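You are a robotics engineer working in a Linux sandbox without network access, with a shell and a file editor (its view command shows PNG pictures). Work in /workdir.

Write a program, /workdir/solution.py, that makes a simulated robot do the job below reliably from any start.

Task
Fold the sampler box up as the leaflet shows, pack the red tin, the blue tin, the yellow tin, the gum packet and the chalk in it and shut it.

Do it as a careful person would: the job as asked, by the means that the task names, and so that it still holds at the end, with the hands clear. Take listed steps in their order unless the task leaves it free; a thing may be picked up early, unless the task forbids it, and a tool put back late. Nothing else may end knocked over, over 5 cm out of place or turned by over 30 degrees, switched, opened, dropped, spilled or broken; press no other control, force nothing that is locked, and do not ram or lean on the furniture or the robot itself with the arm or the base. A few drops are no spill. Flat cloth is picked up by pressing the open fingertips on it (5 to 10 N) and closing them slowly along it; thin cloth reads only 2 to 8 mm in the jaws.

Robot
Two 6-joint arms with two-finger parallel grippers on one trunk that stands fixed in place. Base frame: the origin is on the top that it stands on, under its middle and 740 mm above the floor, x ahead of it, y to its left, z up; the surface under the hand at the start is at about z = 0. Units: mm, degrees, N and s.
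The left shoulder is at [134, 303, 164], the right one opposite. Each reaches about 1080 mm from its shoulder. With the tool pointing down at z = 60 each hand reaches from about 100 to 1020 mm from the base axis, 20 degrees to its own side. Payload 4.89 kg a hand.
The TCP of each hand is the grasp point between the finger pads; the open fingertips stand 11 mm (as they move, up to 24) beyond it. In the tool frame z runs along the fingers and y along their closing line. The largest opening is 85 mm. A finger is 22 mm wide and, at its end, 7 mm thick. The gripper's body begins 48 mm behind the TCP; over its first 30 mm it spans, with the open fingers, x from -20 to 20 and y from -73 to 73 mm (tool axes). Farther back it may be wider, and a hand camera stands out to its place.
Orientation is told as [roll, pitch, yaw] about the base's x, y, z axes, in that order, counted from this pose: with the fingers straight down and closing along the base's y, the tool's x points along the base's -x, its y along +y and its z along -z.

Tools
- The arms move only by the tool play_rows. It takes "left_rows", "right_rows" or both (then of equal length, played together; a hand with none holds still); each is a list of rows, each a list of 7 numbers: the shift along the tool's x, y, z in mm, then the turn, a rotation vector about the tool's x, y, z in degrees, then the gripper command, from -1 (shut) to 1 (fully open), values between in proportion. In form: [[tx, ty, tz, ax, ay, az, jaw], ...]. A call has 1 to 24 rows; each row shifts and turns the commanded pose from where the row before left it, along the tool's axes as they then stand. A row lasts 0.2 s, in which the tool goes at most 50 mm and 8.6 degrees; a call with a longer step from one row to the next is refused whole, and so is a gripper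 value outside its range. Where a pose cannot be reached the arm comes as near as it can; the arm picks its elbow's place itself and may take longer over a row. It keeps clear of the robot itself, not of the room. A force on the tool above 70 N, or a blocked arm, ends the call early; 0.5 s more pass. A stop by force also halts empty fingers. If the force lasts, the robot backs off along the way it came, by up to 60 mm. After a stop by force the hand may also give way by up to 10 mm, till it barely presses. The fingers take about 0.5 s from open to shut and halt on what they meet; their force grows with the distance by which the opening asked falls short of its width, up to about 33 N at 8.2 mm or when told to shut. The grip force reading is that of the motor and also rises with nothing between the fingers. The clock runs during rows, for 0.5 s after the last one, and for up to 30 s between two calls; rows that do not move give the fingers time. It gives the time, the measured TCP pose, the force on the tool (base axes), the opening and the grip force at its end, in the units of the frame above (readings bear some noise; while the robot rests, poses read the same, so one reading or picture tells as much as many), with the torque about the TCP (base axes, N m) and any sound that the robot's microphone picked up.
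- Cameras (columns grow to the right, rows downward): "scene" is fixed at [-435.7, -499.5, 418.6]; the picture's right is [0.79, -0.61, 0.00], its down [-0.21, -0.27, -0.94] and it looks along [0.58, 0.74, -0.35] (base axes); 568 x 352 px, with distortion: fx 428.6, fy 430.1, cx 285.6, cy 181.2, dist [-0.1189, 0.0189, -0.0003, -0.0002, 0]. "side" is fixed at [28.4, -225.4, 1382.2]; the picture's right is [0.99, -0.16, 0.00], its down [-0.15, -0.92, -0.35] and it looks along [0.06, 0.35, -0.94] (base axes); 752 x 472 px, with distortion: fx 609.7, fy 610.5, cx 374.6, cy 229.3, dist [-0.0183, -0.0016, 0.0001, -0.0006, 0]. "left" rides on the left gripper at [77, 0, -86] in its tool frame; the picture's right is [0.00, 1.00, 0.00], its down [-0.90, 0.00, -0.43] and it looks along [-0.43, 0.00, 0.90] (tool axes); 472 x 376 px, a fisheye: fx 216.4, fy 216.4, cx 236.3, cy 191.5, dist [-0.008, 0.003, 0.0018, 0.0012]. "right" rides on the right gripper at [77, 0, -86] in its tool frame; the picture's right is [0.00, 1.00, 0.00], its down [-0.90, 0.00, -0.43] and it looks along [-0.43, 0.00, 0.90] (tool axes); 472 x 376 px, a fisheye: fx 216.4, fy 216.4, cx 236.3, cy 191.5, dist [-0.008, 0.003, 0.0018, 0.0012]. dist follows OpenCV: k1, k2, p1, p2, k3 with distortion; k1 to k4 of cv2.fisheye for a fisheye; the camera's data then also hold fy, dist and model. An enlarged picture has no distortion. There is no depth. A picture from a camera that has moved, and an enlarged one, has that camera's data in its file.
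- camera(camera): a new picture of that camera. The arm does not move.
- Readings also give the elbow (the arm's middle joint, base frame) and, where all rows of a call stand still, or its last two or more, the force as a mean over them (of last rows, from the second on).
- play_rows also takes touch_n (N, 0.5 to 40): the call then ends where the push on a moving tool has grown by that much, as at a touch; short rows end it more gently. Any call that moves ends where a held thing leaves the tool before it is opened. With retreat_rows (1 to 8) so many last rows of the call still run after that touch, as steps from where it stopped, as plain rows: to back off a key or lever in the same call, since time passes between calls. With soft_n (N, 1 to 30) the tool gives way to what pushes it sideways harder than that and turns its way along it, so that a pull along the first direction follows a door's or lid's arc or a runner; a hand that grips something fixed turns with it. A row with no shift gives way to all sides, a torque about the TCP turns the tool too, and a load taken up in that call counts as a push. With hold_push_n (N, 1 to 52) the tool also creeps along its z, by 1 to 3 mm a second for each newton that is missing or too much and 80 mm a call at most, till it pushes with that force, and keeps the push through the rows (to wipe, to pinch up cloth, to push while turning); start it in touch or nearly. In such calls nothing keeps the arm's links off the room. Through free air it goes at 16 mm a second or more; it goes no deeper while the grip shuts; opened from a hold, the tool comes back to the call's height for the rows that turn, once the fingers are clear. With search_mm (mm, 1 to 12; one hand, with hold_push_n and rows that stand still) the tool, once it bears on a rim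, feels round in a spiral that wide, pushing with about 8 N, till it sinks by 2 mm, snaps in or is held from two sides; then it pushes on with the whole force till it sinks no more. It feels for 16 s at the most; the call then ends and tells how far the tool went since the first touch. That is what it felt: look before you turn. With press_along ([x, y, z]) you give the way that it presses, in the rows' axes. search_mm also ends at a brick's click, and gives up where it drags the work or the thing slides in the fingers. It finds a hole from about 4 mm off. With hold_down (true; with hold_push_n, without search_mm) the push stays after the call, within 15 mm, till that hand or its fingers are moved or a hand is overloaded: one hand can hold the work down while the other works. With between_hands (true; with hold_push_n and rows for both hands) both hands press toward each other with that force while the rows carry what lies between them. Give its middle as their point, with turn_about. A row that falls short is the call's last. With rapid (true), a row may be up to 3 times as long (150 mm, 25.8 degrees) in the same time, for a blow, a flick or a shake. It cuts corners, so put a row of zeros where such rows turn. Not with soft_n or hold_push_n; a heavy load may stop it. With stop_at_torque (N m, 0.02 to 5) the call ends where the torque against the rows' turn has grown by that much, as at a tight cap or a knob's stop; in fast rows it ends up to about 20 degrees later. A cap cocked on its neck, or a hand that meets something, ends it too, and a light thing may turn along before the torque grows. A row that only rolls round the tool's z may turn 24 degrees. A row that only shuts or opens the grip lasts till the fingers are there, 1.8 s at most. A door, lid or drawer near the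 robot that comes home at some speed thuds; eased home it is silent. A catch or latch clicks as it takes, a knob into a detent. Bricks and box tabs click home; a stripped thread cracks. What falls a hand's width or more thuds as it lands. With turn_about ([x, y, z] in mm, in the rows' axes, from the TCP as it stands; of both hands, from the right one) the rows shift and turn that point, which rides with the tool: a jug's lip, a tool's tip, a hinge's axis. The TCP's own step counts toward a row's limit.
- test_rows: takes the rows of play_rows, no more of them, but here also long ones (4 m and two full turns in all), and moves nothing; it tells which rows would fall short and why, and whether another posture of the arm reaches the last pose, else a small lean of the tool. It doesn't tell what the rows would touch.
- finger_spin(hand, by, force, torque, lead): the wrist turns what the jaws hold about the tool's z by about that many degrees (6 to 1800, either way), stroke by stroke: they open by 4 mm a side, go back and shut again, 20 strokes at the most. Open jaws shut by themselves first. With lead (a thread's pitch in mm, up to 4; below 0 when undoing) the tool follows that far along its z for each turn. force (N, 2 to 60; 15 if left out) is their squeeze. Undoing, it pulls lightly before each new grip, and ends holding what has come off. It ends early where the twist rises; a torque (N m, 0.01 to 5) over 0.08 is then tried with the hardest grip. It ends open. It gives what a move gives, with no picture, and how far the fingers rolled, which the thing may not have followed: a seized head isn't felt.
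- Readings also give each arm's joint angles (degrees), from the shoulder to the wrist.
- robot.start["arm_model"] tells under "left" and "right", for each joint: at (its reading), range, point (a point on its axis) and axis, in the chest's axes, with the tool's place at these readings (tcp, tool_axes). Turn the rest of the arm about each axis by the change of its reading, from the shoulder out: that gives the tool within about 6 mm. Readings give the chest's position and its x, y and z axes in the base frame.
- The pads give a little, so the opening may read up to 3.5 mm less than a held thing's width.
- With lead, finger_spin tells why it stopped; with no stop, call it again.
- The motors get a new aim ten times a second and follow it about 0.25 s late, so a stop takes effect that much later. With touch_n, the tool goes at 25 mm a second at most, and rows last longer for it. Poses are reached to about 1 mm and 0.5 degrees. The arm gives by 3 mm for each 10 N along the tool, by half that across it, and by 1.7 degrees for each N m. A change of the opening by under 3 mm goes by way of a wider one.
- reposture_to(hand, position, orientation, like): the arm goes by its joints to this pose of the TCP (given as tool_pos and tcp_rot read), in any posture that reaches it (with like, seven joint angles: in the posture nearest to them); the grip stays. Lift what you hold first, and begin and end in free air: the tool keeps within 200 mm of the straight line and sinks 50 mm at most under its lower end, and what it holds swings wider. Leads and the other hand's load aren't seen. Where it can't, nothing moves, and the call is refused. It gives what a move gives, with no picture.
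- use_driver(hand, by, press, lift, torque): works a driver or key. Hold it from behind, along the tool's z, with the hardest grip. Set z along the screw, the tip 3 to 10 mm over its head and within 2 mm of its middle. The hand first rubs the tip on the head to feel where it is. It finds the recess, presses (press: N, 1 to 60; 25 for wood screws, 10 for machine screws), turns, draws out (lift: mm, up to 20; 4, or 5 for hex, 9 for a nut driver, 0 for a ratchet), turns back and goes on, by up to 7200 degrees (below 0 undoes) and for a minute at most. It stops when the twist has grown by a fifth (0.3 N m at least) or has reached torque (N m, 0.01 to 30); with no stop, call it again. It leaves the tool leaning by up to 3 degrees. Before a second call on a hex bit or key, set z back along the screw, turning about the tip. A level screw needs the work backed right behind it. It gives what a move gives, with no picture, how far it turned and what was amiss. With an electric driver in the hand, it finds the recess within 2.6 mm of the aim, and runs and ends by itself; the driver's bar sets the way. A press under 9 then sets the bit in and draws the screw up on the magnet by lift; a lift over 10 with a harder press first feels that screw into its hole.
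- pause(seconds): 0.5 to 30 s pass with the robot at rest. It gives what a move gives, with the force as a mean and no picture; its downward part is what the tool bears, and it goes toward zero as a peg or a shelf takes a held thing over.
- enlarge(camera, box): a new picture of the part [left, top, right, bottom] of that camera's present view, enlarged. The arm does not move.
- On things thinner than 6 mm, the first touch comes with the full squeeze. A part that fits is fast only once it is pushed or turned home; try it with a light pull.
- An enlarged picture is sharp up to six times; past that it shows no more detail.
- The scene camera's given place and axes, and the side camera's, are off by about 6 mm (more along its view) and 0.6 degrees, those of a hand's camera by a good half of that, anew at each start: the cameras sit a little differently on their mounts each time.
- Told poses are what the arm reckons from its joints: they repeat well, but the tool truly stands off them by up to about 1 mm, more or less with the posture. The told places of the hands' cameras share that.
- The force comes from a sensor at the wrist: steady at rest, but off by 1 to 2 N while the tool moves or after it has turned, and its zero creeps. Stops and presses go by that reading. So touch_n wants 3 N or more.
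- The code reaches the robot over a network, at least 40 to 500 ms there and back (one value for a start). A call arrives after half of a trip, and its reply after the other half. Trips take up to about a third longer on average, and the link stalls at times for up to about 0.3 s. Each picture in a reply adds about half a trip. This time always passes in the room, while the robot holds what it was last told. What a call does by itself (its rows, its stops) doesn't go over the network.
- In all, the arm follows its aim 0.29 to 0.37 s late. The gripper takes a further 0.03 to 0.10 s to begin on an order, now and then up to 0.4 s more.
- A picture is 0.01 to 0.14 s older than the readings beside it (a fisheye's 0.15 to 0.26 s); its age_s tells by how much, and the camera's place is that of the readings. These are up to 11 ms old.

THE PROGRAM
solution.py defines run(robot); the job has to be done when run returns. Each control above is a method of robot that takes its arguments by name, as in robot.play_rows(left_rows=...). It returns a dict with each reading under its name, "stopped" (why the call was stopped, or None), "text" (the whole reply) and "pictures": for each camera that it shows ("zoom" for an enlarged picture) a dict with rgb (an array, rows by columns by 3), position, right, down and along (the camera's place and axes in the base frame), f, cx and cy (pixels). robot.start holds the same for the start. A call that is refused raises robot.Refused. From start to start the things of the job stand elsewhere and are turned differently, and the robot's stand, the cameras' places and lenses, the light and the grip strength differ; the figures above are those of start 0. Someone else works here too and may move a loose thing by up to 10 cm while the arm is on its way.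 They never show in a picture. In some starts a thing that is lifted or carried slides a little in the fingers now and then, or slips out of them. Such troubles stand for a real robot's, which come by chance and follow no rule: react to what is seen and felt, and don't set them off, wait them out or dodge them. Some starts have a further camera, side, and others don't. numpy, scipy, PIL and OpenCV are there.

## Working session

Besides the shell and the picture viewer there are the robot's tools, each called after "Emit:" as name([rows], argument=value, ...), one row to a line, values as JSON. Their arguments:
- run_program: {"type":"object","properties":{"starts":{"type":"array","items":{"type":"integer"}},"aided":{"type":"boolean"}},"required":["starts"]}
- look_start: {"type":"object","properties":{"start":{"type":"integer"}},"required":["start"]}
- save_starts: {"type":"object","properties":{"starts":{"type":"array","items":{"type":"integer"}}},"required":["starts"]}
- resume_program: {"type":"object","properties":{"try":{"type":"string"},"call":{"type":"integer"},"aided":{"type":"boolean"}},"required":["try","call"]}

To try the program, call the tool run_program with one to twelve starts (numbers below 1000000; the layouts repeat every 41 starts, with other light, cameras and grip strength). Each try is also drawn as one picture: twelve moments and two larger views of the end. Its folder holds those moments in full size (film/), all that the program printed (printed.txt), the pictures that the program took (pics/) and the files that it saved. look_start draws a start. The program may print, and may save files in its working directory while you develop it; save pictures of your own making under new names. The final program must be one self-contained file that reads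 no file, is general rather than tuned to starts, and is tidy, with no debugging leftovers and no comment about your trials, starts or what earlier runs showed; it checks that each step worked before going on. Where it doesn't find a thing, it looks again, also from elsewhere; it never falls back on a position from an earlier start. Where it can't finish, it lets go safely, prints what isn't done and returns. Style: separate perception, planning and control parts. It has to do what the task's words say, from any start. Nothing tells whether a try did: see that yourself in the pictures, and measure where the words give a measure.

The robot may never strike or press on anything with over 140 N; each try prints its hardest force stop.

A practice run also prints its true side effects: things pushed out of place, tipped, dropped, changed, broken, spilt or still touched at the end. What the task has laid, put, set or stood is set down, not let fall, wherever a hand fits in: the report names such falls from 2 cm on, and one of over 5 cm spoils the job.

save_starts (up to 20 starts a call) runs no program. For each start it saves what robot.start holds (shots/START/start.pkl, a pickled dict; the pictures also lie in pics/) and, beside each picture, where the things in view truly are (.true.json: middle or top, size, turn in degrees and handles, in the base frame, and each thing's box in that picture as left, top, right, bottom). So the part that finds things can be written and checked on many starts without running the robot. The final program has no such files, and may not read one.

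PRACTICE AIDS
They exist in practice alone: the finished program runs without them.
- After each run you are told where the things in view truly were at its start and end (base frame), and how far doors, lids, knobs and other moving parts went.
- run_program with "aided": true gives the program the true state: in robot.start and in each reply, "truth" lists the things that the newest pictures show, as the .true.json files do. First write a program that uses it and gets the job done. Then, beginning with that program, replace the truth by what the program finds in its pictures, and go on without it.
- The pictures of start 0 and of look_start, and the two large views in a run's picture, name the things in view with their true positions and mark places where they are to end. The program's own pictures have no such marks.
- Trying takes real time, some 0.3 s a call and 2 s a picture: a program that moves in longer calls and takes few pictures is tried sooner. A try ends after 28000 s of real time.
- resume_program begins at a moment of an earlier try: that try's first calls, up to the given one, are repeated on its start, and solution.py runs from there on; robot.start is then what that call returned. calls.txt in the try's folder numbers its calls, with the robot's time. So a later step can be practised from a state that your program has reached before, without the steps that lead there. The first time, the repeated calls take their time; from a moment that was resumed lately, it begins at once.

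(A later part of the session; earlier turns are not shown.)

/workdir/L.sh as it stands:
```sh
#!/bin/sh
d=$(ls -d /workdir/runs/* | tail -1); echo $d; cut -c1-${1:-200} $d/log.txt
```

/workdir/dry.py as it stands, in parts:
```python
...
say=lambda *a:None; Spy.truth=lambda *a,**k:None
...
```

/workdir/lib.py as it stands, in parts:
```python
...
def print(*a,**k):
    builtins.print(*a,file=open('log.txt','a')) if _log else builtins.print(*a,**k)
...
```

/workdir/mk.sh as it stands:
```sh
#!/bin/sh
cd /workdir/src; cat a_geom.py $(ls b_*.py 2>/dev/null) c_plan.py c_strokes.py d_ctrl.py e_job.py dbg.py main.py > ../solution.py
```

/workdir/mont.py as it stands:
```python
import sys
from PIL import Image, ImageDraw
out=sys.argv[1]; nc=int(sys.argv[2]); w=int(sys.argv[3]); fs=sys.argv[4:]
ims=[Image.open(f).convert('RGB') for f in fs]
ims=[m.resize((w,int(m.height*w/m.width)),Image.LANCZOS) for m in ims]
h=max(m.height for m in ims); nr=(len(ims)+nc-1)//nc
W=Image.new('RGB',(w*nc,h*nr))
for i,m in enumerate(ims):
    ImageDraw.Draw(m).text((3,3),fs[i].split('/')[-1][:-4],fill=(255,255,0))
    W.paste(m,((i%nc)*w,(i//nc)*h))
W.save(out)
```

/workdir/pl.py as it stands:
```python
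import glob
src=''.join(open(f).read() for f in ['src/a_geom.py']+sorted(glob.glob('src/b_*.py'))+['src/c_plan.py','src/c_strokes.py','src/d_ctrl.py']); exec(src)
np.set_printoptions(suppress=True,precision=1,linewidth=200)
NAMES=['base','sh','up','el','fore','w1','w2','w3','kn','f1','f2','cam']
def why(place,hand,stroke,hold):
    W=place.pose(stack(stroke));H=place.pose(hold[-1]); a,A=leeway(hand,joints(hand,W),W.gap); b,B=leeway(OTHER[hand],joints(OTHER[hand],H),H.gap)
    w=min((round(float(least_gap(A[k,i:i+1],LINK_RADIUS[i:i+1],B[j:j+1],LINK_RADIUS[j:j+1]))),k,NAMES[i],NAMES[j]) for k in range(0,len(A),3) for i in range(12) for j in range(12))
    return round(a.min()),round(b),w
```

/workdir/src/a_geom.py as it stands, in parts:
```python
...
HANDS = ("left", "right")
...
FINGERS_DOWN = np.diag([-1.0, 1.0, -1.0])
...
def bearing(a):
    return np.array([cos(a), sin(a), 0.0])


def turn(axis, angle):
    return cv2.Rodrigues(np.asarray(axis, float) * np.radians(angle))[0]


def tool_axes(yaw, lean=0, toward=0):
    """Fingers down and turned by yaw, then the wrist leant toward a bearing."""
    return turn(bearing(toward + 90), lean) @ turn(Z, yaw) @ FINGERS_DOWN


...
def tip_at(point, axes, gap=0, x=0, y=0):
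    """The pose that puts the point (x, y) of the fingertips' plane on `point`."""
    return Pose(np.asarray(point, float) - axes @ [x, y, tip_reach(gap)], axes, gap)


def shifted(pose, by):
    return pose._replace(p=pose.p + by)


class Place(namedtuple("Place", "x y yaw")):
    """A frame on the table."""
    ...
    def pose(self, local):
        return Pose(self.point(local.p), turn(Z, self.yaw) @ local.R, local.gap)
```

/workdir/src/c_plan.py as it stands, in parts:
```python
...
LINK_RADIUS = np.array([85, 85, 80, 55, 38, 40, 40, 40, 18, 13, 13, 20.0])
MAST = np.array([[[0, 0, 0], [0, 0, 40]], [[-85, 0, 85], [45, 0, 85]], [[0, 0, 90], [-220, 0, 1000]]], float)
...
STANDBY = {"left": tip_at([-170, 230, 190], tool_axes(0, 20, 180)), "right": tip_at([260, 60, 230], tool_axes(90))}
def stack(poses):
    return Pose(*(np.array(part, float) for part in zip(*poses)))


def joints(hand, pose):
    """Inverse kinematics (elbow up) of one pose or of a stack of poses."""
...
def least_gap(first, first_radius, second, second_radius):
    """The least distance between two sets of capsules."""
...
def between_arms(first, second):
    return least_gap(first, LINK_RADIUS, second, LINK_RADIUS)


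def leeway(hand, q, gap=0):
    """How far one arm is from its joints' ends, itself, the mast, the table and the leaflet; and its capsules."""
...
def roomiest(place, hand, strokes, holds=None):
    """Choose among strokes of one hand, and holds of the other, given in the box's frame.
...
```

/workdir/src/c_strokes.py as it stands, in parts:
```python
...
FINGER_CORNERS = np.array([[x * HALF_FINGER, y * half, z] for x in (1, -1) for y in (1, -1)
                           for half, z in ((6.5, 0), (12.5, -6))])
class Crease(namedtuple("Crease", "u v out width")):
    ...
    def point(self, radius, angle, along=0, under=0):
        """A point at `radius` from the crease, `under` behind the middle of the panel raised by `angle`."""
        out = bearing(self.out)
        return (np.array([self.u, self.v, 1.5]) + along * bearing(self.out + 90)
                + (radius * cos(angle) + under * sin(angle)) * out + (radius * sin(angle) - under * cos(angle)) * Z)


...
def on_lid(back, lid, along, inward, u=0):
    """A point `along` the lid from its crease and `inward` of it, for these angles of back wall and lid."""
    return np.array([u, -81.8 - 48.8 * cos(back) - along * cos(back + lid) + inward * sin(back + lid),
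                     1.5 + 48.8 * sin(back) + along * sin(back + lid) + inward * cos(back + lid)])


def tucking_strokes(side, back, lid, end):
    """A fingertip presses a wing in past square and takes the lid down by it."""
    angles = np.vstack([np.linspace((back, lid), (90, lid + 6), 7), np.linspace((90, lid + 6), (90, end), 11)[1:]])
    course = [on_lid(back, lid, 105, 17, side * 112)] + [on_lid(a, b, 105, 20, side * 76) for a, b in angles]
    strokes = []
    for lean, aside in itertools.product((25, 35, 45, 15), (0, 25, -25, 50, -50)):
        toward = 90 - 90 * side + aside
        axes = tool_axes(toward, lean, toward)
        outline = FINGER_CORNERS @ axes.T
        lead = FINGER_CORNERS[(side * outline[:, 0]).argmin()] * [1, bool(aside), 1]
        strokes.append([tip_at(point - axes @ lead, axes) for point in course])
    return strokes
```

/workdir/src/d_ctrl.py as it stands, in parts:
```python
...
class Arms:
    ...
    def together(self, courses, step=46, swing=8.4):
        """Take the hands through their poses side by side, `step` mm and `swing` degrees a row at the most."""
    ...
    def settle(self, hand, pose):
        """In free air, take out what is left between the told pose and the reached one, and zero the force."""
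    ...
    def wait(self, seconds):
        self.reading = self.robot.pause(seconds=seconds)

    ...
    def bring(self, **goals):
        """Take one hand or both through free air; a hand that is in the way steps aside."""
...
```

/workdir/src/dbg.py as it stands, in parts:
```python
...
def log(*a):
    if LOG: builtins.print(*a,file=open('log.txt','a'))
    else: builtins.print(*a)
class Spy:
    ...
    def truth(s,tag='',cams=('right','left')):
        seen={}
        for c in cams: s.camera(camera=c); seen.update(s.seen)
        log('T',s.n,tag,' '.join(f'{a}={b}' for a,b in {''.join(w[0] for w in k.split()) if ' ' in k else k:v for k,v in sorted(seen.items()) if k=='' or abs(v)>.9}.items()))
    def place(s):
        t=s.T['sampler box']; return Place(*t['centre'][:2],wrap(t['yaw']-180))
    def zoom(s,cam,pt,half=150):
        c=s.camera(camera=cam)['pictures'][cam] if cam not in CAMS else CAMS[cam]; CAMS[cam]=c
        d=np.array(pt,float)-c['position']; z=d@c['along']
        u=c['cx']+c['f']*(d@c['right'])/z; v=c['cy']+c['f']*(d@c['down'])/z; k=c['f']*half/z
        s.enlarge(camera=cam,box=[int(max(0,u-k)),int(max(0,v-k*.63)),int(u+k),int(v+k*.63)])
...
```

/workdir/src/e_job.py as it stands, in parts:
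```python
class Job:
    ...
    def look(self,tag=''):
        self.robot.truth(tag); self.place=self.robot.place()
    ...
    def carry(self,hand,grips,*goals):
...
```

View /workdir/m.png

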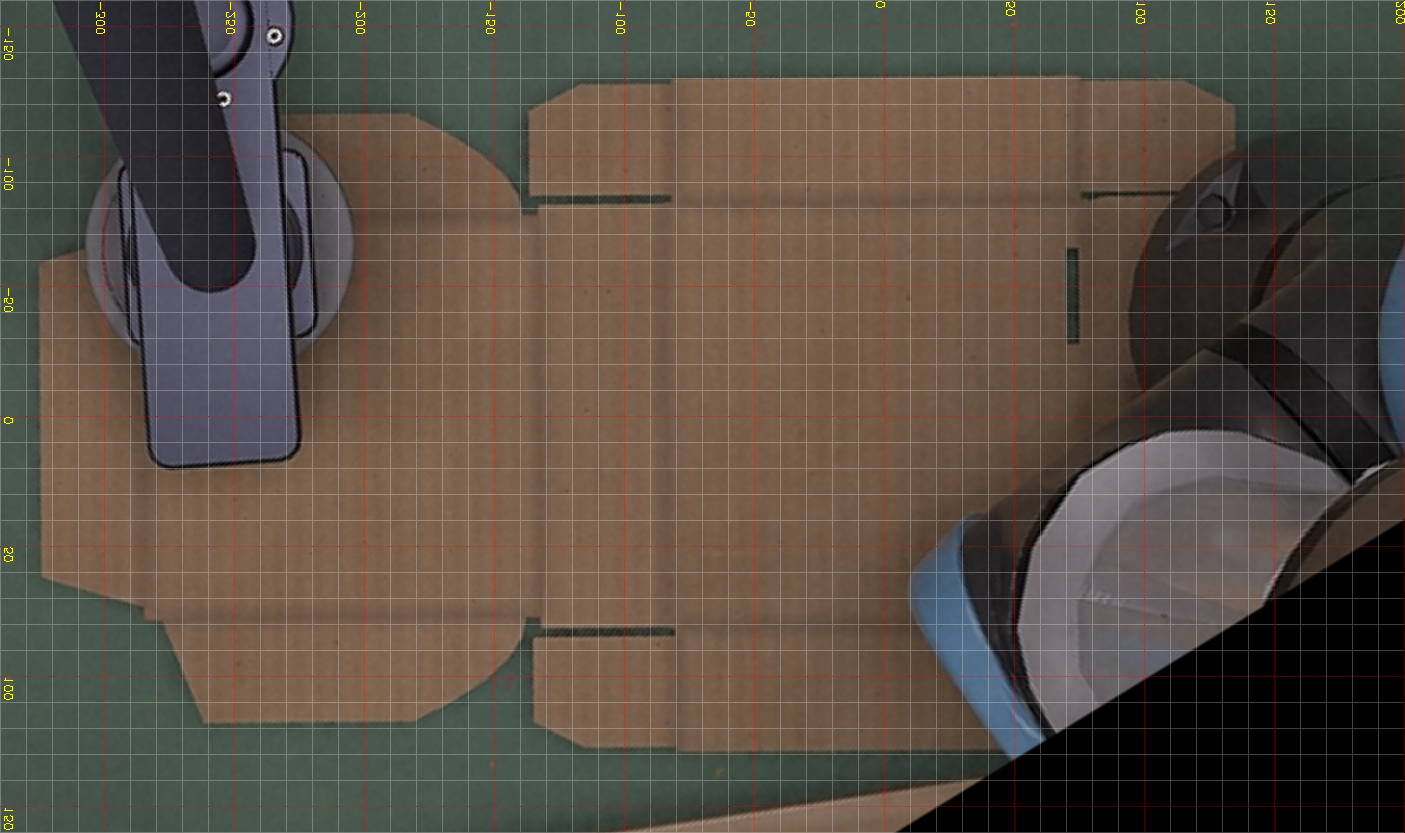

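```bash
cd /workdir && cat > src/b_1model.py <<'E'
# ----------------------------------------------------------------------------
# The box: its cut, in a frame with u across the base and v toward the front
# ----------------------------------------------------------------------------

CARD = 3.0
# A panel hangs on its parent by a crease through `hinge` and lies toward the bearing `out` of it.
Panel = namedtuple("Panel", "parent hinge out outline")


def mirrored(half):
    return half + [(-u, v) for u, v in half[::-1]]


def cut():
    panels = {
        "base": Panel(None, None, None, mirrored([(81.3, -81.8), (81.3, 81.8)])),
        "front": Panel("base", (0, 81.8), 90, mirrored([(82.7, 81.8), (82.7, 130.7)])),
        "top": Panel("front", (0, 130.7), 90, mirrored([(82.7, 130.7), (82.7, 136.6)])),
        "inner": Panel("top", (0, 136.6), 90, mirrored([(78, 136.6), (75.5, 182)])),
        "back": Panel("base", (0, -81.8), 270, mirrored([(81.3, -130.6), (81.3, -81.8)])),
        "lid": Panel("back", (0, -130.6), 270, mirrored([(77.4, -283.1), (77.4, -130.6)])),
        "flap": Panel("lid", (0, -283.1), 270, mirrored([(60, -321), (72, -283.1)])),
    }
    for s in (1, -1):
        def on_side(outline):
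            return [(s * u, v) for u, v in outline[::s]]
        panels["side", s] = Panel("base", (s * 81.3, 0), 90 - 90 * s,
                                  on_side([(81.3, -78.3), (129, -78.3), (129, 78.3), (81.3, 78.3)]))
        panels["ear", s, 1] = Panel(("side", s), (0, 78.3), 90,
                                    on_side([(84.8, 78.3), (127.3, 78.3), (127.3, 118), (117.5, 137.8), (84.8, 137.8)]))
        panels["ear", s, -1] = Panel(("side", s), (0, -78.3), 270,
                                     on_side([(84.8, -133), (117.5, -133), (127.3, -113), (127.3, -78.3), (84.8, -78.3)]))
        panels["wing", s] = Panel("lid", (s * 77.4, 0), 90 - 90 * s,
                                  on_side([(77.4, -273), (115, -258), (115, -178), (102, -153), (86, -138), (77.4, -135.5)]))
    return panels


PANELS = cut()


def frames(angles):
    """For each panel the turn and shift that take it from the flat blank to the box with these crease angles."""
    found = {"base": (np.eye(3), np.zeros(3))}
    for name, panel in PANELS.items():
        if panel.parent:
            axes, shift = found[panel.parent]
            fold, hinge = turn(bearing(panel.out - 90), angles.get(name, 0)), np.array([*panel.hinge, CARD / 2])
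            found[name] = (axes @ fold, axes @ (hinge - fold @ hinge) + shift)
    return found


def corners(angles):
    """The corners of each panel's middle plane."""
    return {name: np.c_[PANELS[name].outline, np.full(len(PANELS[name].outline), CARD / 2)] @ axes.T + shift
            for name, (axes, shift) in frames(angles).items()}


def skeleton(angles, names):
    """Edges and diagonals of some panels, as segments to keep clear of."""
    return np.array([[ring[i], ring[i - skip]] for name, ring in corners(angles).items() if name in names
                     for skip in (1, 2) for i in range(len(ring) if skip == 1 else 2)])


E
cat > t.py <<'E'
from pl import *
tray={k:90 for k in PANELS}
path=[(43,8),(58,14),(72,22),(82,32),(86,45),(87,60),(88,75)]
def cands(side,along=110):
    out=[]
    for lean,tw,spin in itertools.product((15,25,35,45,55),range(-90,91,15),(0,180,90,270)):
        toward=90-90*side+tw
        axes=tool_axes(toward+spin,lean,toward)
        o=FINGER_CORNERS@axes.T; lead=FINGER_CORNERS[(side*o[:,0]).argmin()]
        out.append(((lean,tw,spin),[tip_at(on_lid(a,b,along,20,side*76)-axes@lead,axes) for a,b in path]))
    return out
sk=np.array([skeleton({**tray,'back':a,'lid':b,'flap':94},['lid','flap','back']) for a,b in path])
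C={s:cands(s) for s in(1,-1)}
for P in [(10,185,-97),(30,190,-90),(60,200,-90),(110,215,-90),(110,190,-90),(30,180,-70),(70,190,-70),(100,190,-70),(30,200,-45),(80,200,-45),(30,215,-20),(80,215,-20),(30,230,0),(100,225,0)]:
    P=Place(*P); R={}
    for s,h in((1,'right'),(-1,'left')):
        W=P.pose(stack([stack(c[1]) for c in C[s]])); m,B=leeway(h,joints(h,W),W.gap)
        k=[4,5,6,7,8,11]
        ob=least_gap(B[...,k,:,:],LINK_RADIUS[k],P.point(sk),np.zeros(sk.shape[1])).min(1)
        fo=least_gap(B[...,9:11,:,:],np.array([9,9.]),P.point(sk),np.zeros(sk.shape[1])).min(1)
        r=np.minimum(m.min(1),np.minimum(ob+10,fo*5+25)); i=np.argsort(-r)[:25]; R[s]=(r[i],B[i],i,ob[i],fo[i])
    g=between_arms(R[1][1][:,None],R[-1][1][None]).min(-1); t=np.minimum(g,np.minimum(R[1][0][:,None],R[-1][0]))
    a,b=np.unravel_index(t.argmax(),t.shape)
    fix=np.concatenate([MAST,[[[60,420,0],[60,420,200]]]]); fr=np.r_[35,27,21,95]
    full=np.array([skeleton({**tray,'back':a_,'lid':b_,('wing',1):52 if a_<50 else 90,('wing',-1):52 if a_<50 else 90},PANELS) for a_,b_ in path])
    print(tuple(P),round(t.max()),'R',round(R[1][0].max()),C[1][R[1][2][a]][0],'L',round(R[-1][0].max()),C[-1][R[-1][2][b]][0],'box room',least_gap(P.point(full),np.zeros(full.shape[1]),fix,fr).round()[:3])
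E
python3 t.py
```

```text
(10, 185, -97) 11 R 11 (55, 90, 270) L 11 (55, 90, 270) box room [63. 63. 63.]
(30, 190, -90) 11 R 28 (55, 90, 270) L 11 (55, 90, 270) box room [54. 54. 54.]
(60, 200, -90) -15 R 28 (45, 90, 270) L -15 (55, 90, 270) box room [44. 44. 44.]
(110, 215, -90) -69 R 28 (35, 90, 270) L -69 (35, 90, 90) box room [29. 29. 29.]
(110, 190, -90) -45 R 32 (55, 75, 270) L -45 (15, 90, 0) box room [54. 54. 54.]
(30, 180, -70) 18 R 18 (55, 90, 270) L 33 (45, 75, 270) box room [16. 38. 41.]
(70, 190, -70) 27 R 28 (55, 90, 270) L 27 (45, 90, 270) box room [25. 42. 42.]
(100, 190, -70) 16 R 20 (45, 90, 90) L 16 (45, 90, 270) box room [18. 43. 54.]
(30, 200, -45) -6 R -6 (45, 90, 90) L 51 (55, 30, 270) box room [-12.  13.  13.]
(80, 200, -45) 12 R 12 (55, 90, 90) L 44 (55, 60, 270) box room [-19.  10.  10.]
(30, 215, -20) 23 R 23 (15, 0, 180) L 59 (55, 15, 180) box room [-17.  26.  26.]
(80, 215, -20) 47 R 47 (25, 0, 180) L 52 (55, 15, 270) box room [0. 9. 9.]
(30, 230, 0) 36 R 62 (55, -15, 0) L 36 (45, -30, 180) box room [-4. 13. 13.]
(100, 225, 0) 16 R 54 (35, 0, 180) L 16 (55, -15, 90) box room [18. 18. 18.]
```

```bash
cd /workdir && cat > t.py <<'E'
from pl import *
import sys
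tray={k:90 for k in PANELS}
path=[(48,20),(62,23),(76,28),(84,36),(87,55),(88,72)]
prof=[(20,11,12.5),(38,13,13),(47,19,31),(68,20,47),(90,20,63),(110,37,45),(160,40,40)]
HP=np.array([[a*x,b*y,23.3-d] for d,x,y in prof for a in(-1,0,1) for b in(-1,0,1)]+[[x,y,z] for x in(55,100) for y in(-20,20) for z in(-80,-120)])
def boxd(p,lo,hi): 
    d=np.maximum(np.array(lo)-p,p-np.array(hi)); return np.linalg.norm(np.maximum(d,0),axis=-1)+np.minimum(d.max(-1),0)
def cands(side,along):
    out=[]
    for lat,p0,dp,spin in itertools.product((10,20,30,45,60),range(-60,61,15),(0,25,-25),range(0,360,45)):
        if abs(p0+dp)>65: continue
        st=[];c=99
        for k,(a,b) in enumerate(path):
            axes=turn(-X,p0+dp*k/(len(path)-1))@turn(Y,side*lat)@turn(Z,spin)@FINGERS_DOWN
            o=FINGER_CORNERS@axes.T; lead=FINGER_CORNERS[(side*o[:,0]).argmin()]
            if k==0: st.append(tip_at(on_lid(a,b,along,20,side*108)-axes@lead,axes))
            p=tip_at(on_lid(a,b,along,20,side*76)-axes@lead,axes); st.append(p)
            Q=HP@axes.T+p.p; O=on_lid(a,b,0,0); L=np.array([X,on_lid(a,b,1,0)-O,on_lid(a,b,0,1)-O])
            c=min(c,boxd((Q[9:]-O)@L.T,(-79,0,-2),(79,154,38)).min(),boxd(Q,(-83,-84,0),(83,84,52)).min())
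            if c<3: break
        if c>=3: out.append(((lat,p0,dp,spin),st))
    return out
along=100
C={s:cands(s,along) for s in(1,-1)}; print(len(C[1]))
S={s:stack([stack(c[1]) for c in C[s]]) for s in C}
full=np.array([skeleton({**tray,'back':a_,'lid':b_,('wing',1):52 if a_<50 else 90,('wing',-1):52 if a_<50 else 90},PANELS) for a_,b_ in path])
for P in [(10,185,-97),(30,190,-90),(50,190,-90),(70,185,-90),(110,170,-90),(110,150,-100),(120,130,-110),(120,120,-130),(30,200,-80),(50,200,-80),(70,195,-80),(40,200,-70),(70,200,-70),(100,200,-70),(100,215,-20),(110,205,-10),(100,225,0),(115,205,0),(115,185,0),(100,195,10)]:
    P=Place(*P); R={}
    for s,h in((1,'right'),(-1,'left')):
        W=P.pose(S[s]); m,B=leeway(h,joints(h,W),W.gap)
        r=m.min(1); i=np.argsort(-r)[:25]; R[s]=(r[i],B[i],i)
    g=between_arms(R[1][1][:,None],R[-1][1][None]).min(-1); t=np.minimum(g,np.minimum(R[1][0][:,None],R[-1][0]))
    a,b=np.unravel_index(t.argmax(),t.shape)
    fix=np.concatenate([MAST,[[[60,420,0],[60,420,200]]]]); fr=np.r_[35,27,21,95]
    print(tuple(P),round(t.max()),'R',round(R[1][0].max()),C[1][R[1][2][a]][0],'L',round(R[-1][0].max()),C[-1][R[-1][2][b]][0],'box room',least_gap(P.point(full),np.zeros(full.shape[1]),fix,fr).round()[:3],'maxx',P.point(full)[...,0].max().round())
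E
time python3 t.py
```

```text
467
(10, 185, -97) -39 R -10 (30, -60, 25, 0) L -39 (20, -60, 0, 0) box room [63. 63. 63.] maxx 101.0
(30, 190, -90) -24 R -11 (20, -15, -25, 0) L -24 (20, -60, 0, 0) box room [54. 54. 54.] maxx 112.0
(50, 190, -90) -55 R -15 (20, 60, 0, 0) L -55 (20, -60, 0, 0) box room [54. 54. 54.] maxx 132.0
(70, 185, -90) -59 R -1 (20, 60, -25, 0) L -59 (20, 0, -25, 180) box room [58. 59. 59.] maxx 152.0
(110, 170, -90) -61 R 9 (20, 60, 0, 180) L -61 (20, 0, -25, 180) box room [43. 54. 56.] maxx 192.0
(110, 150, -100) -67 R -4 (20, 60, 0, 180) L -67 (20, -30, 0, 180) box room [43. 51. 51.] maxx 205.0
(120, 130, -110) -56 R -12 (20, 60, -25, 180) L -56 (20, -15, 25, 180) box room [45. 47. 46.] maxx 225.0
(120, 120, -130) -38 R -38 (20, 60, 0, 0) L -26 (20, 60, 0, 180) box room [37. 42. 42.] maxx 236.0
(30, 200, -80) -5 R -5 (20, 60, -25, 0) L 28 (20, -60, 0, 180) box room [34. 34. 34.] maxx 125.0
(50, 200, -80) 2 R 5 (20, 60, 0, 180) L 2 (20, -60, 0, 180) box room [39. 39. 39.] maxx 145.0
(70, 195, -80) -23 R 12 (20, 60, 0, 180) L -23 (20, -60, 0, 0) box room [47. 47. 47.] maxx 165.0
(40, 200, -70) 5 R 5 (20, 60, 0, 180) L 37 (20, -60, 0, 180) box room [23. 23. 23.] maxx 145.0
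(70, 200, -70) 9 R 9 (20, 60, 0, 180) L 26 (20, -60, 0, 180) box room [33. 33. 33.] maxx 175.0
(100, 200, -70) -11 R 20 (20, 60, 0, 180) L -11 (20, -60, 0, 0) box room [43. 44. 44.] maxx 205.0
(100, 215, -20) 55 R 89 (20, 30, -25, 180) L 55 (45, -15, -25, 0) box room [5. 5. 5.] maxx 206.0
(110, 205, -10) 56 R 114 (20, 30, -25, 0) L 56 (45, 0, -25, 315) box room [26. 26. 26.] maxx 206.0
(100, 225, 0) 47 R 119 (20, -30, 25, 0) L 47 (45, 15, -25, 315) box room [18. 18. 18.] maxx 201.0
(115, 205, 0) 30 R 123 (20, 0, 0, 0) L 30 (45, 30, -25, 135) box room [38. 38. 38.] maxx 216.0
(115, 185, 0) 15 R 128 (20, 0, 0, 0) L 15 (30, 30, -25, 180) box room [21. 49. 58.] maxx 216.0
(100, 195, 10) 9 R 119 (20, -30, 25, 0) L 9 (45, 60, -25, 90) box room [20. 48. 52.] maxx 222.0
real	0m7.257s
user	0m6.696s
sys	0m0.608s
```

```bash
cd /workdir && python3 - <<'E'
s=open('src/c_strokes.py').read()
a=s.index('def tucking_strokes')
s=s[:a]+'''def tucking_angles(back, lid):
    """Angles of back wall and lid from where they rest until the wings are well inside."""
    knots = np.array([(back, lid), (62, lid + 4), (76, max(lid + 6, 26)), (85, 36), (88, 55), (88, 72)])
    return np.vstack([knots[0]] + [np.linspace(a, b, 4)[1:] for a, b in zip(knots, knots[1:])])


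def tucking_strokes(side, back, lid):
    """A fingertip presses a wing in past square and takes the lid down by it."""
    course = [on_lid(back, lid, 100, 17, side * 108)] + [on_lid(*a, 100, 20, side * 74) for a in tucking_angles(back, lid)]
    strokes = []
    for lean, pitch, spin in itertools.product((35, 45, 25), (0, 15, -15), (0, 180, 315, 135)):
        axes = turn(-X, pitch) @ turn(Y, side * lean) @ tool_axes(spin)
        outline = FINGER_CORNERS @ axes.T
        lead = outline[side * outline[:, 0] < (side * outline[:, 0]).min() + 0.5].mean(0)
        strokes.append([tip_at(point - lead, axes) for point in course])
    return strokes


'''
open('src/c_strokes.py','w').write(s)
E
cat > src/main.py <<'E'
def main(robot):
    j=Job(robot); arms=j.arms; j.place=Place(114,227,-92); h='right'
    arms.aim['left']=arms.aim['left']._replace(gap=0)
    A={**{k:90 for k in PANELS},'back':43,'lid':7.6,('wing',1):52,('wing',-1):52}
    arms.hurdles=j.place.point(skeleton(A,['lid','flap',('wing',1),('wing',-1)]))
    grips=[tip_at([u,78.8,22],tool_axes(y,l,270),34) for l in(0,) for u in(0,30,55) for y in(180,0)]+[tip_at([81.3,v,24],tool_axes(y),24) for v in (0,30) for y in (90,270)]
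    STANDBY['left']=arms.aim['left']
    j.carry('right',grips,(105,210,-70),(100,205,-45),(108,207,-20),(105,208,-8))
    j.look('carried')
    arms.hurdles=j.place.point(skeleton(A,['lid','flap',('wing',1),('wing',-1)]))
    st={}
    for h,s in(('right',1),('left',-1)):
        S=tucking_strokes(s,43,7.6); room,i,_=roomiest(j.place,h,S); log(h,room,i); st[h]=[j.place.pose(p) for p in S[i]]
    arms.bring(**{h:shifted(st[h][0],70*Z) for h in HANDS})
    arms.together({h:st[h][:1] for h in HANDS})
    for h in HANDS: arms.settle(h,st[h][0])
    def T(tag=''):
        for h in HANDS: say(arms,h,j.place)
        robot.truth(tag,('right','left','scene'))
    T('ready')
    arms.together({h:st[h][1:2] for h in HANDS},5); T()
    for k in range(2,17,3):
        arms.together({h:st[h][k:k+3] for h in HANDS},6); T()
    arms.together({h:[shifted(st[h][-1],j.place.along([25*s,0,5])),shifted(st[h][-1],j.place.along([30*s,0,60]))] for h,s in(('right',1),('left',-1))},8); T('off')
    arms.wait(5); T()
    robot.zoom('scene',j.place.point([0,0,50]),200)
E
./mk.sh; python3 dry.py 0
```

```text
carry room 35.0 0Traceback (most recent call last):
  File "/workdir/dry.py", line 28, in <module>
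    t=time.time(); main(sp); print('calls',m.n,'rows',m.rows,'cpu',time.time()-t)
                   ~~~~^^^^
  File "solution.py", line 699, in main
    j.carry('right',grips,(105,210,-70),(100,205,-45),(108,207,-20),(105,208,-8))
    ~~~~~~~^^^^^^^^^^^^^^^^^^^^^^^^^^^^^^^^^^^^^^^^^^^^^^^^^^^^^^^^^^^^^^^^^^^^^^
  File "solution.py", line 629, in carry
    arms.bring(**{OTHER[hand]:STANDBY[OTHER[hand]],hand:s[0]})
    ~~~~~~~~~~^^^^^^^^^^^^^^^^^^^^^^^^^^^^^^^^^^^^^^^^^^^^^^^^
  File "solution.py", line 576, in bring
    raise Trouble("no free way for the hands")
Trouble: no free way for the hands
```

```bash
cd /workdir && sed -i "s/STANDBY\['left'\]=arms.aim\['left'\]/STANDBY['left']=tip_at([-250,230,200],tool_axes(0,20,180))/" src/main.py && ./mk.sh; python3 dry.py 0
```

```text
carry room 35.0 0
TIGHT 6 (4, 'both')
TIGHT 7 (2, 'both')
TIGHT 8 (2, 'both')
right 35.0 0
left 22.75439389300641 14
calls 19 rows 175 cpu 1.4221787452697754
```

Emit:
resume_program(try="027_start0", call=403, aided=true)

```text
start 0: the program ran to its end; ended at 733 s after 62 calls; force stops 0; side effects: none; picture: runs/028_start0/film.png
truly, at the start (base frame, mm): sampler box middle [72.0, 183.0, 2.0], turned 174.0 degrees; tin middle [316.0, 402.0, 18.0], turned -114.0 degrees; sampler box inside top [71.0, 182.0, 3.0], turned 174.0 degrees; tin middle [306.0, 333.0, 18.0], turned -99.0 degrees; tin middle [295.0, 264.0, 18.0], turned -84.0 degrees; gum packet middle [284.0, 188.0, 18.0], turned -99.0 degrees; chalk middle [271.0, 105.0, 18.0], turned -99.0 degrees; leaflet middle [520.0, 219.0, 133.0], turned -99.0 degrees; order board middle [294.0, 254.0, 7.0], turned -99.0 degrees; sampler box left back ear middle [165.0, 67.0, 2.0], turned to 0.0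 degrees (shut 90.0, open 0.0); sampler box left side middle [177.0, 172.0, 2.0], turned to 0.0 degrees (shut 90.0, open 0.0); sampler box left lid wing middle [144.0, -35.0, 2.0], turned to 0.0 degrees (shut 90.0, open 0.0); tube socket middle [359.0, -230.0, 21.0], turned -90.0 degrees; yoke middle [284.0, -222.0, 16.0], turned -90.0 degrees; empty paint tube middle [189.0, -198.0, 45.0], turned -90.0 degrees; sampler box left front ear middle [188.0, 279.0, 2.0], turned to -0.0 degrees (shut 90.0, open 0.0)
truly, at the end (base frame, mm): sampler box middle [96.0, 219.0, 2.0], turned 147.0 degrees; tin middle [57.0, 267.0, 12.0], turned -47.0 degrees; sampler box inside top [96.0, 217.0, 3.0], turned 147.0 degrees; tin middle [94.0, 246.0, 12.0], turned -27.0 degrees; tin middle [131.0, 225.0, 12.0], turned -16.0 degrees; gum packet middle [44.0, 205.0, 12.0], turned -34.0 degrees; chalk middle [100.0, 174.0, 12.0], turned -29.0 degrees; sampler box left side middle [165.0, 174.0, 26.0], turned to 89.5 degrees (shut 90.0, open 0.0); sampler box right side middle [29.0, 263.0, 26.0], turned to 90.7 degrees (shut 90.0, open 0.0); sampler box right lid wing middle [-44.0, 163.0, 116.0], turned to 57.0 degrees (shut 90.0, open 0.0); sampler box left lid wing middle [102.0, 66.0, 116.0], turned to 52.9 degrees (shut 90.0, open 0.0); sampler box left back ear middle [99.0, 123.0, 26.0], turned to 89.7 degrees (shut 90.0, open 0.0); sampler box right back ear middle [7.0, 182.0, 25.0], turned to 87.3 degrees (shut 90.0, open 0.0); sampler box wall top middle [140.0, 284.0, 50.0], turned to 86.6 degrees (shut 90.0, open 0.0); sampler box inner wall middle [137.0, 281.0, 26.0], turned to 92.5 degrees (shut 90.0, open 0.0); sampler box lid middle [21.0, 103.0, 109.0], turned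 to 29.2 degrees (shut 90.0, open 0.0)
truly, parts that move: sampler box left back ear turns from 90 (shut) to 0 (open) degrees: 0 at the start, 0 to 115.7 on the way, 89.7 at the end; sampler box left side turns from 90 (shut) to 0 (open) degrees: 0 at the start, 0 to 91.6 on the way, 89.5 at the end; sampler box left lid wing turns from 90 (shut) to 0 (open) degrees: 0 at the start, 0 to 92.3 on the way, 52.9 at the end; sampler box left front ear turns from 90 (shut) to 0 (open) degrees: -0 at the start, -0 to 89.6 on the way, 89.6 at the end; sampler box wall top turns from 90 (shut) to 0 (open) degrees: 90.9 at the start, 86.6 to 90.9 on the way, 86.6 at the end; sampler box inner wall turns from 90 (shut) to 0 (open) degrees: 88.3 at the start, 88.3 to 92.5 on the way, 92.5 at the end; sampler box front wall turns from 90 (shut) to 0 (open) degrees: 89.4 at the start, 89.4 to 90.1 on the way, 89.4 at the end; sampler box right side turns from 90 (shut) to 0 (open) degrees: 89.3 at the start, 89.2 to 91.6 on the way, 90.7 at the end
```

```bash
cd /workdir && ./L.sh 220; tail -3 runs/028*/calls.txt
```

```text
/workdir/runs/028_start0
carry room 35.0 0
   8 grip r tip [ 0.4 79.1 20.7] err [ 0.4  0.3 -0.2] F [ 0.2 -0.7  0.2] gap 9.6
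T 13 carried =([85.0, 204.0, 2.0], -34.0, 0) bw=45.3 fw=89.4 iw=92.4 lbe=89.3 ls=89.2 rbe=88.1 rs=91.6 wt=86.7
right 24.679734282503333 28
left -1.043819650788123 32
   25  l tip [-117.2 -167.2  119.2] err [ 0.7 -0.5  0.8] F [0.  0.1 0. ] gap 0.0
   25  r tip [ 118.  -169.4  119.2] err [ 0.1 -0.3  0.8] F [0. 0. 0.] gap 0.0
T 28 ready =([85.0, 204.0, 2.0], -34.0, 0) bw=45.3 lbe=89.3 llw=50.5 ls=89.2 lid=7.5 lf=92.8 rbe=88.1 rlw=52.7 rs=91.5
   29  l tip [ -88.3 -164.8  120.3] err [-4.  -0.4  0.1] F [-17.2  -0.9  -0.3] gap 0.0
   29  r tip [  89.3 -166.6  121.1] err [5.1 0.2 0.9] F [16.1  1.1  0.4] gap 0.0
T 32  =([85.0, 204.0, 2.0], -34.0, 0) bw=48.4 lbe=89.3 llw=85.2 ls=89.2 lid=7.6 lf=92.8 rbe=88.2 rlw=87.8 rs=91.5
   33  l tip [ -87.9 -113.   141.4] err [-3.6 -0.4 -0.1] F [-16.   -0.9  -1.5] gap 0.0
   33  r tip [  89.1 -115.3  142. ] err [ 4.9 -0.2  0.4] F [16.  -0.4  1.1] gap 0.0
T 36  =([95.0, 219.0, 4.0], -34.0, 1) bw=62.4 lbe=89.3 llw=86.4 ls=89.1 lid=6.1 lf=92.8 rbe=88.7 rlw=88.4 rs=91.5
   37  l tip [-87.  -53.3 138.9] err [-2.9 -1.2  1. ] F [-15.9  -0.7   3. ] gap 0.0
   37  r tip [ 89.6 -54.7 139.4] err [ 5.4 -0.1  1.5] F [15.1 -0.2  4.1] gap 0.0
T 40  =([97.0, 220.0, 2.0], -34.0, 0) bw=68.3 lbe=89.3 lfe=89.6 llw=86.4 ls=89.1 lid=33.5 lf=92.8 rbe=88.9 rlw=88.8 rs=91.5
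   41  l tip [-86.7 -17.5 121.6] err [-2.5 -1.2  0.6] F [-16.3  -1.8   1.7] gap 0.0
   41  r tip [ 90.  -18.9 122. ] err [ 5.9 -0.2  1. ] F [15.   0.7  2.1] gap 0.0
T 44  =([97.0, 219.0, 2.0], -34.0, 0) bw=69.7 lbe=89.3 lfe=89.6 llw=86.4 ls=89.1 lid=54.5 lf=92.8 rbe=88.9 rlw=89.4 rs=91.5
   45  l tip [-83.8   8.9  89.5] err [ 0.3 -0.6 -0.4] F [-4.3 -1.6  1.1] gap 0.0
   45  r tip [87.1  6.1 91.2] err [ 3.  -1.   1.2] F [ 6.4 -0.   3.4] gap 0.0
T 48  =([95.0, 221.0, 2.0], -33.0, 0) bw=74.6 lbe=113.9 llw=92.3 ls=91.6 lid=57.9 lf=92.8 rbe=89.1 rlw=101.0 rs=91.6 wt=86.7
   !! 49 ["left hand out of reach, approached as far as the arm can: row 6 (row 6: the arm would meet the robot's body; short by 4.0 mm and 0.0 degrees)"]
   49  l tip [-83.1  16.7  65.7] err [ 0.9 -1.8  4.5] F [-0.2 -0.5  0.8] gap 0.0
   49  r tip [85.6 14.2 60.6] err [ 1.6 -1.8 -0.6] F [0.3 0.6 0.8] gap 0.0
T 52  =([96.0, 219.0, 2.0], -33.0, 0) iw=92.5 lbe=89.7 llw=58.8 ls=89.5 lid=40.7 rbe=88.6 rlw=69.2 rs=90.8 wt=86.6
   53  l tip [-113.2   17.1  124.9] err [ 0.8 -1.3  3.8] F [-0.1 -1.5 -1. ] gap 0.0
   53  r tip [115.1  14.9 120.7] err [ 1.1 -1.1 -0.5] F [-0.7  0.6 -0.4] gap 0.0
T 56 off =([96.0, 219.0, 2.0], -33.0, 0) iw=92.5 lbe=89.7 llw=52.9 ls=89.5 lid=29.2 rbe=87.3 rlw=57.0 rs=90.7 wt=86.6
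   57  l tip [-113.2   17.2  125. ] err [ 0.8 -1.3  3.8] F [-0.3 -1.2 -0.4] gap 0.0
   57  r tip [115.1  14.9 120.7] err [ 1.1 -1.1 -0.5] F [-0.5  0.5 -0.2] gap 0.0
T 60  =([96.0, 219.0, 2.0], -33.0, 0) iw=92.5 lbe=89.7 llw=52.9 ls=89.5 lid=29.2 rbe=87.3 rlw=57.0 rs=90.7 wt=86.6
463 732.7 s camera
464 733.0 s camera
465 733.2 s enlarge
```

```bash
cd /workdir && ls runs/028_start0/film runs/028_start0/pics | grep png | tr '\n' ' '; cd runs/028_start0; python3 ../../mont.py ../../m.png 3 520 $(ls film/*.png | head -5) pics/416_left.png pics/429_right.png pics/430_left.png pics/445_right.png
```

```text
00_392s.png 01_439s.png 02_490s.png 03_547s.png 04_611s.png 05_679s.png 06_701s.png 07_708s.png 08_716s.png 09_722s.png 10_733s.png 11_733s.png 455_left.png 468_right.png 469_left.png 482_right.png 483_left.png 484_scene.png 486_right.png 487_left.png 488_scene.png 490_right.png 491_left.png 492_scene.png 494_right.png 495_left.png 496_scene.png 498_right.png 499_left.png 500_scene.png 502_right.png 503_left.png 504_scene.png 506_right.png 507_left.png 508_scene.png 510_right.png 511_left.png 512_scene.png 514_right.png 515_left.png 516_scene.png 517_scene.png 518_zoom.png Traceback (most recent call last):
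  File "/workdir/runs/028_start0/../../mont.py", line 4, in <module>
    ims=[Image.open(f).convert('RGB') for f in fs]
         ~~~~~~~~~~^^^
    fp = builtins.open(filename, "rb")
FileNotFoundError: [Errno 2] No such file or directory: 'pics/416_left.png'
```

View /workdir/m.png

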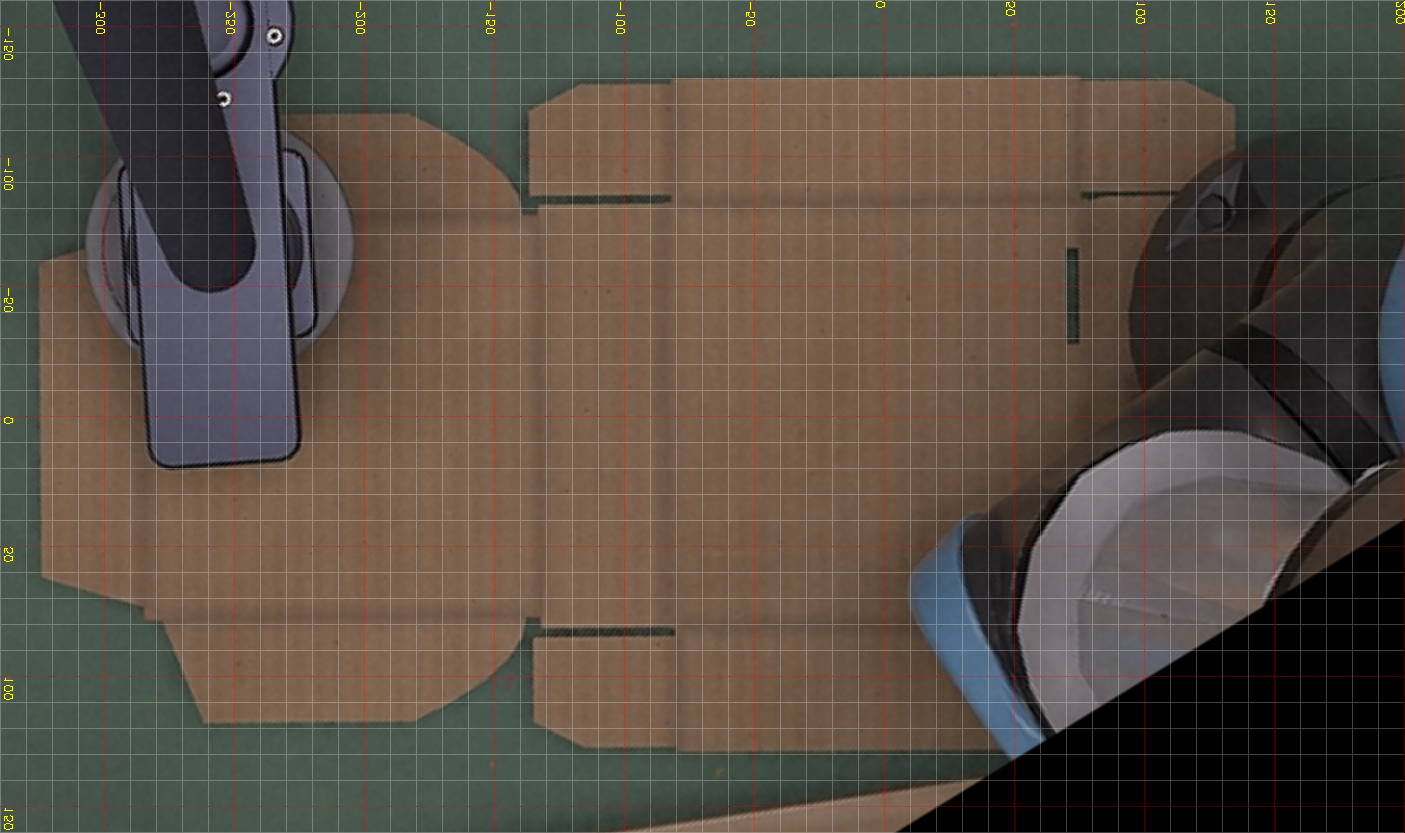

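```bash
cd /workdir/runs/028_start0; python3 ../../mont.py ../../m.png 3 480 film/05*.png pics/468_right.png pics/484_scene.png pics/482_right.png pics/486_right.png pics/498_right.png; sed -n 408,418p calls.txt
```

```text
408 668.6 s play_rows
409 669.6 s play_rows
410 670.8 s pause
411 672.2 s play_rows
412 677.1 s play_rows
413 678.5 s play_rows
414 679.8 s play_rows
415 680.0 s camera
416 680.3 s camera
417 686.1 s play_rows
418 688.3 s play_rows
```

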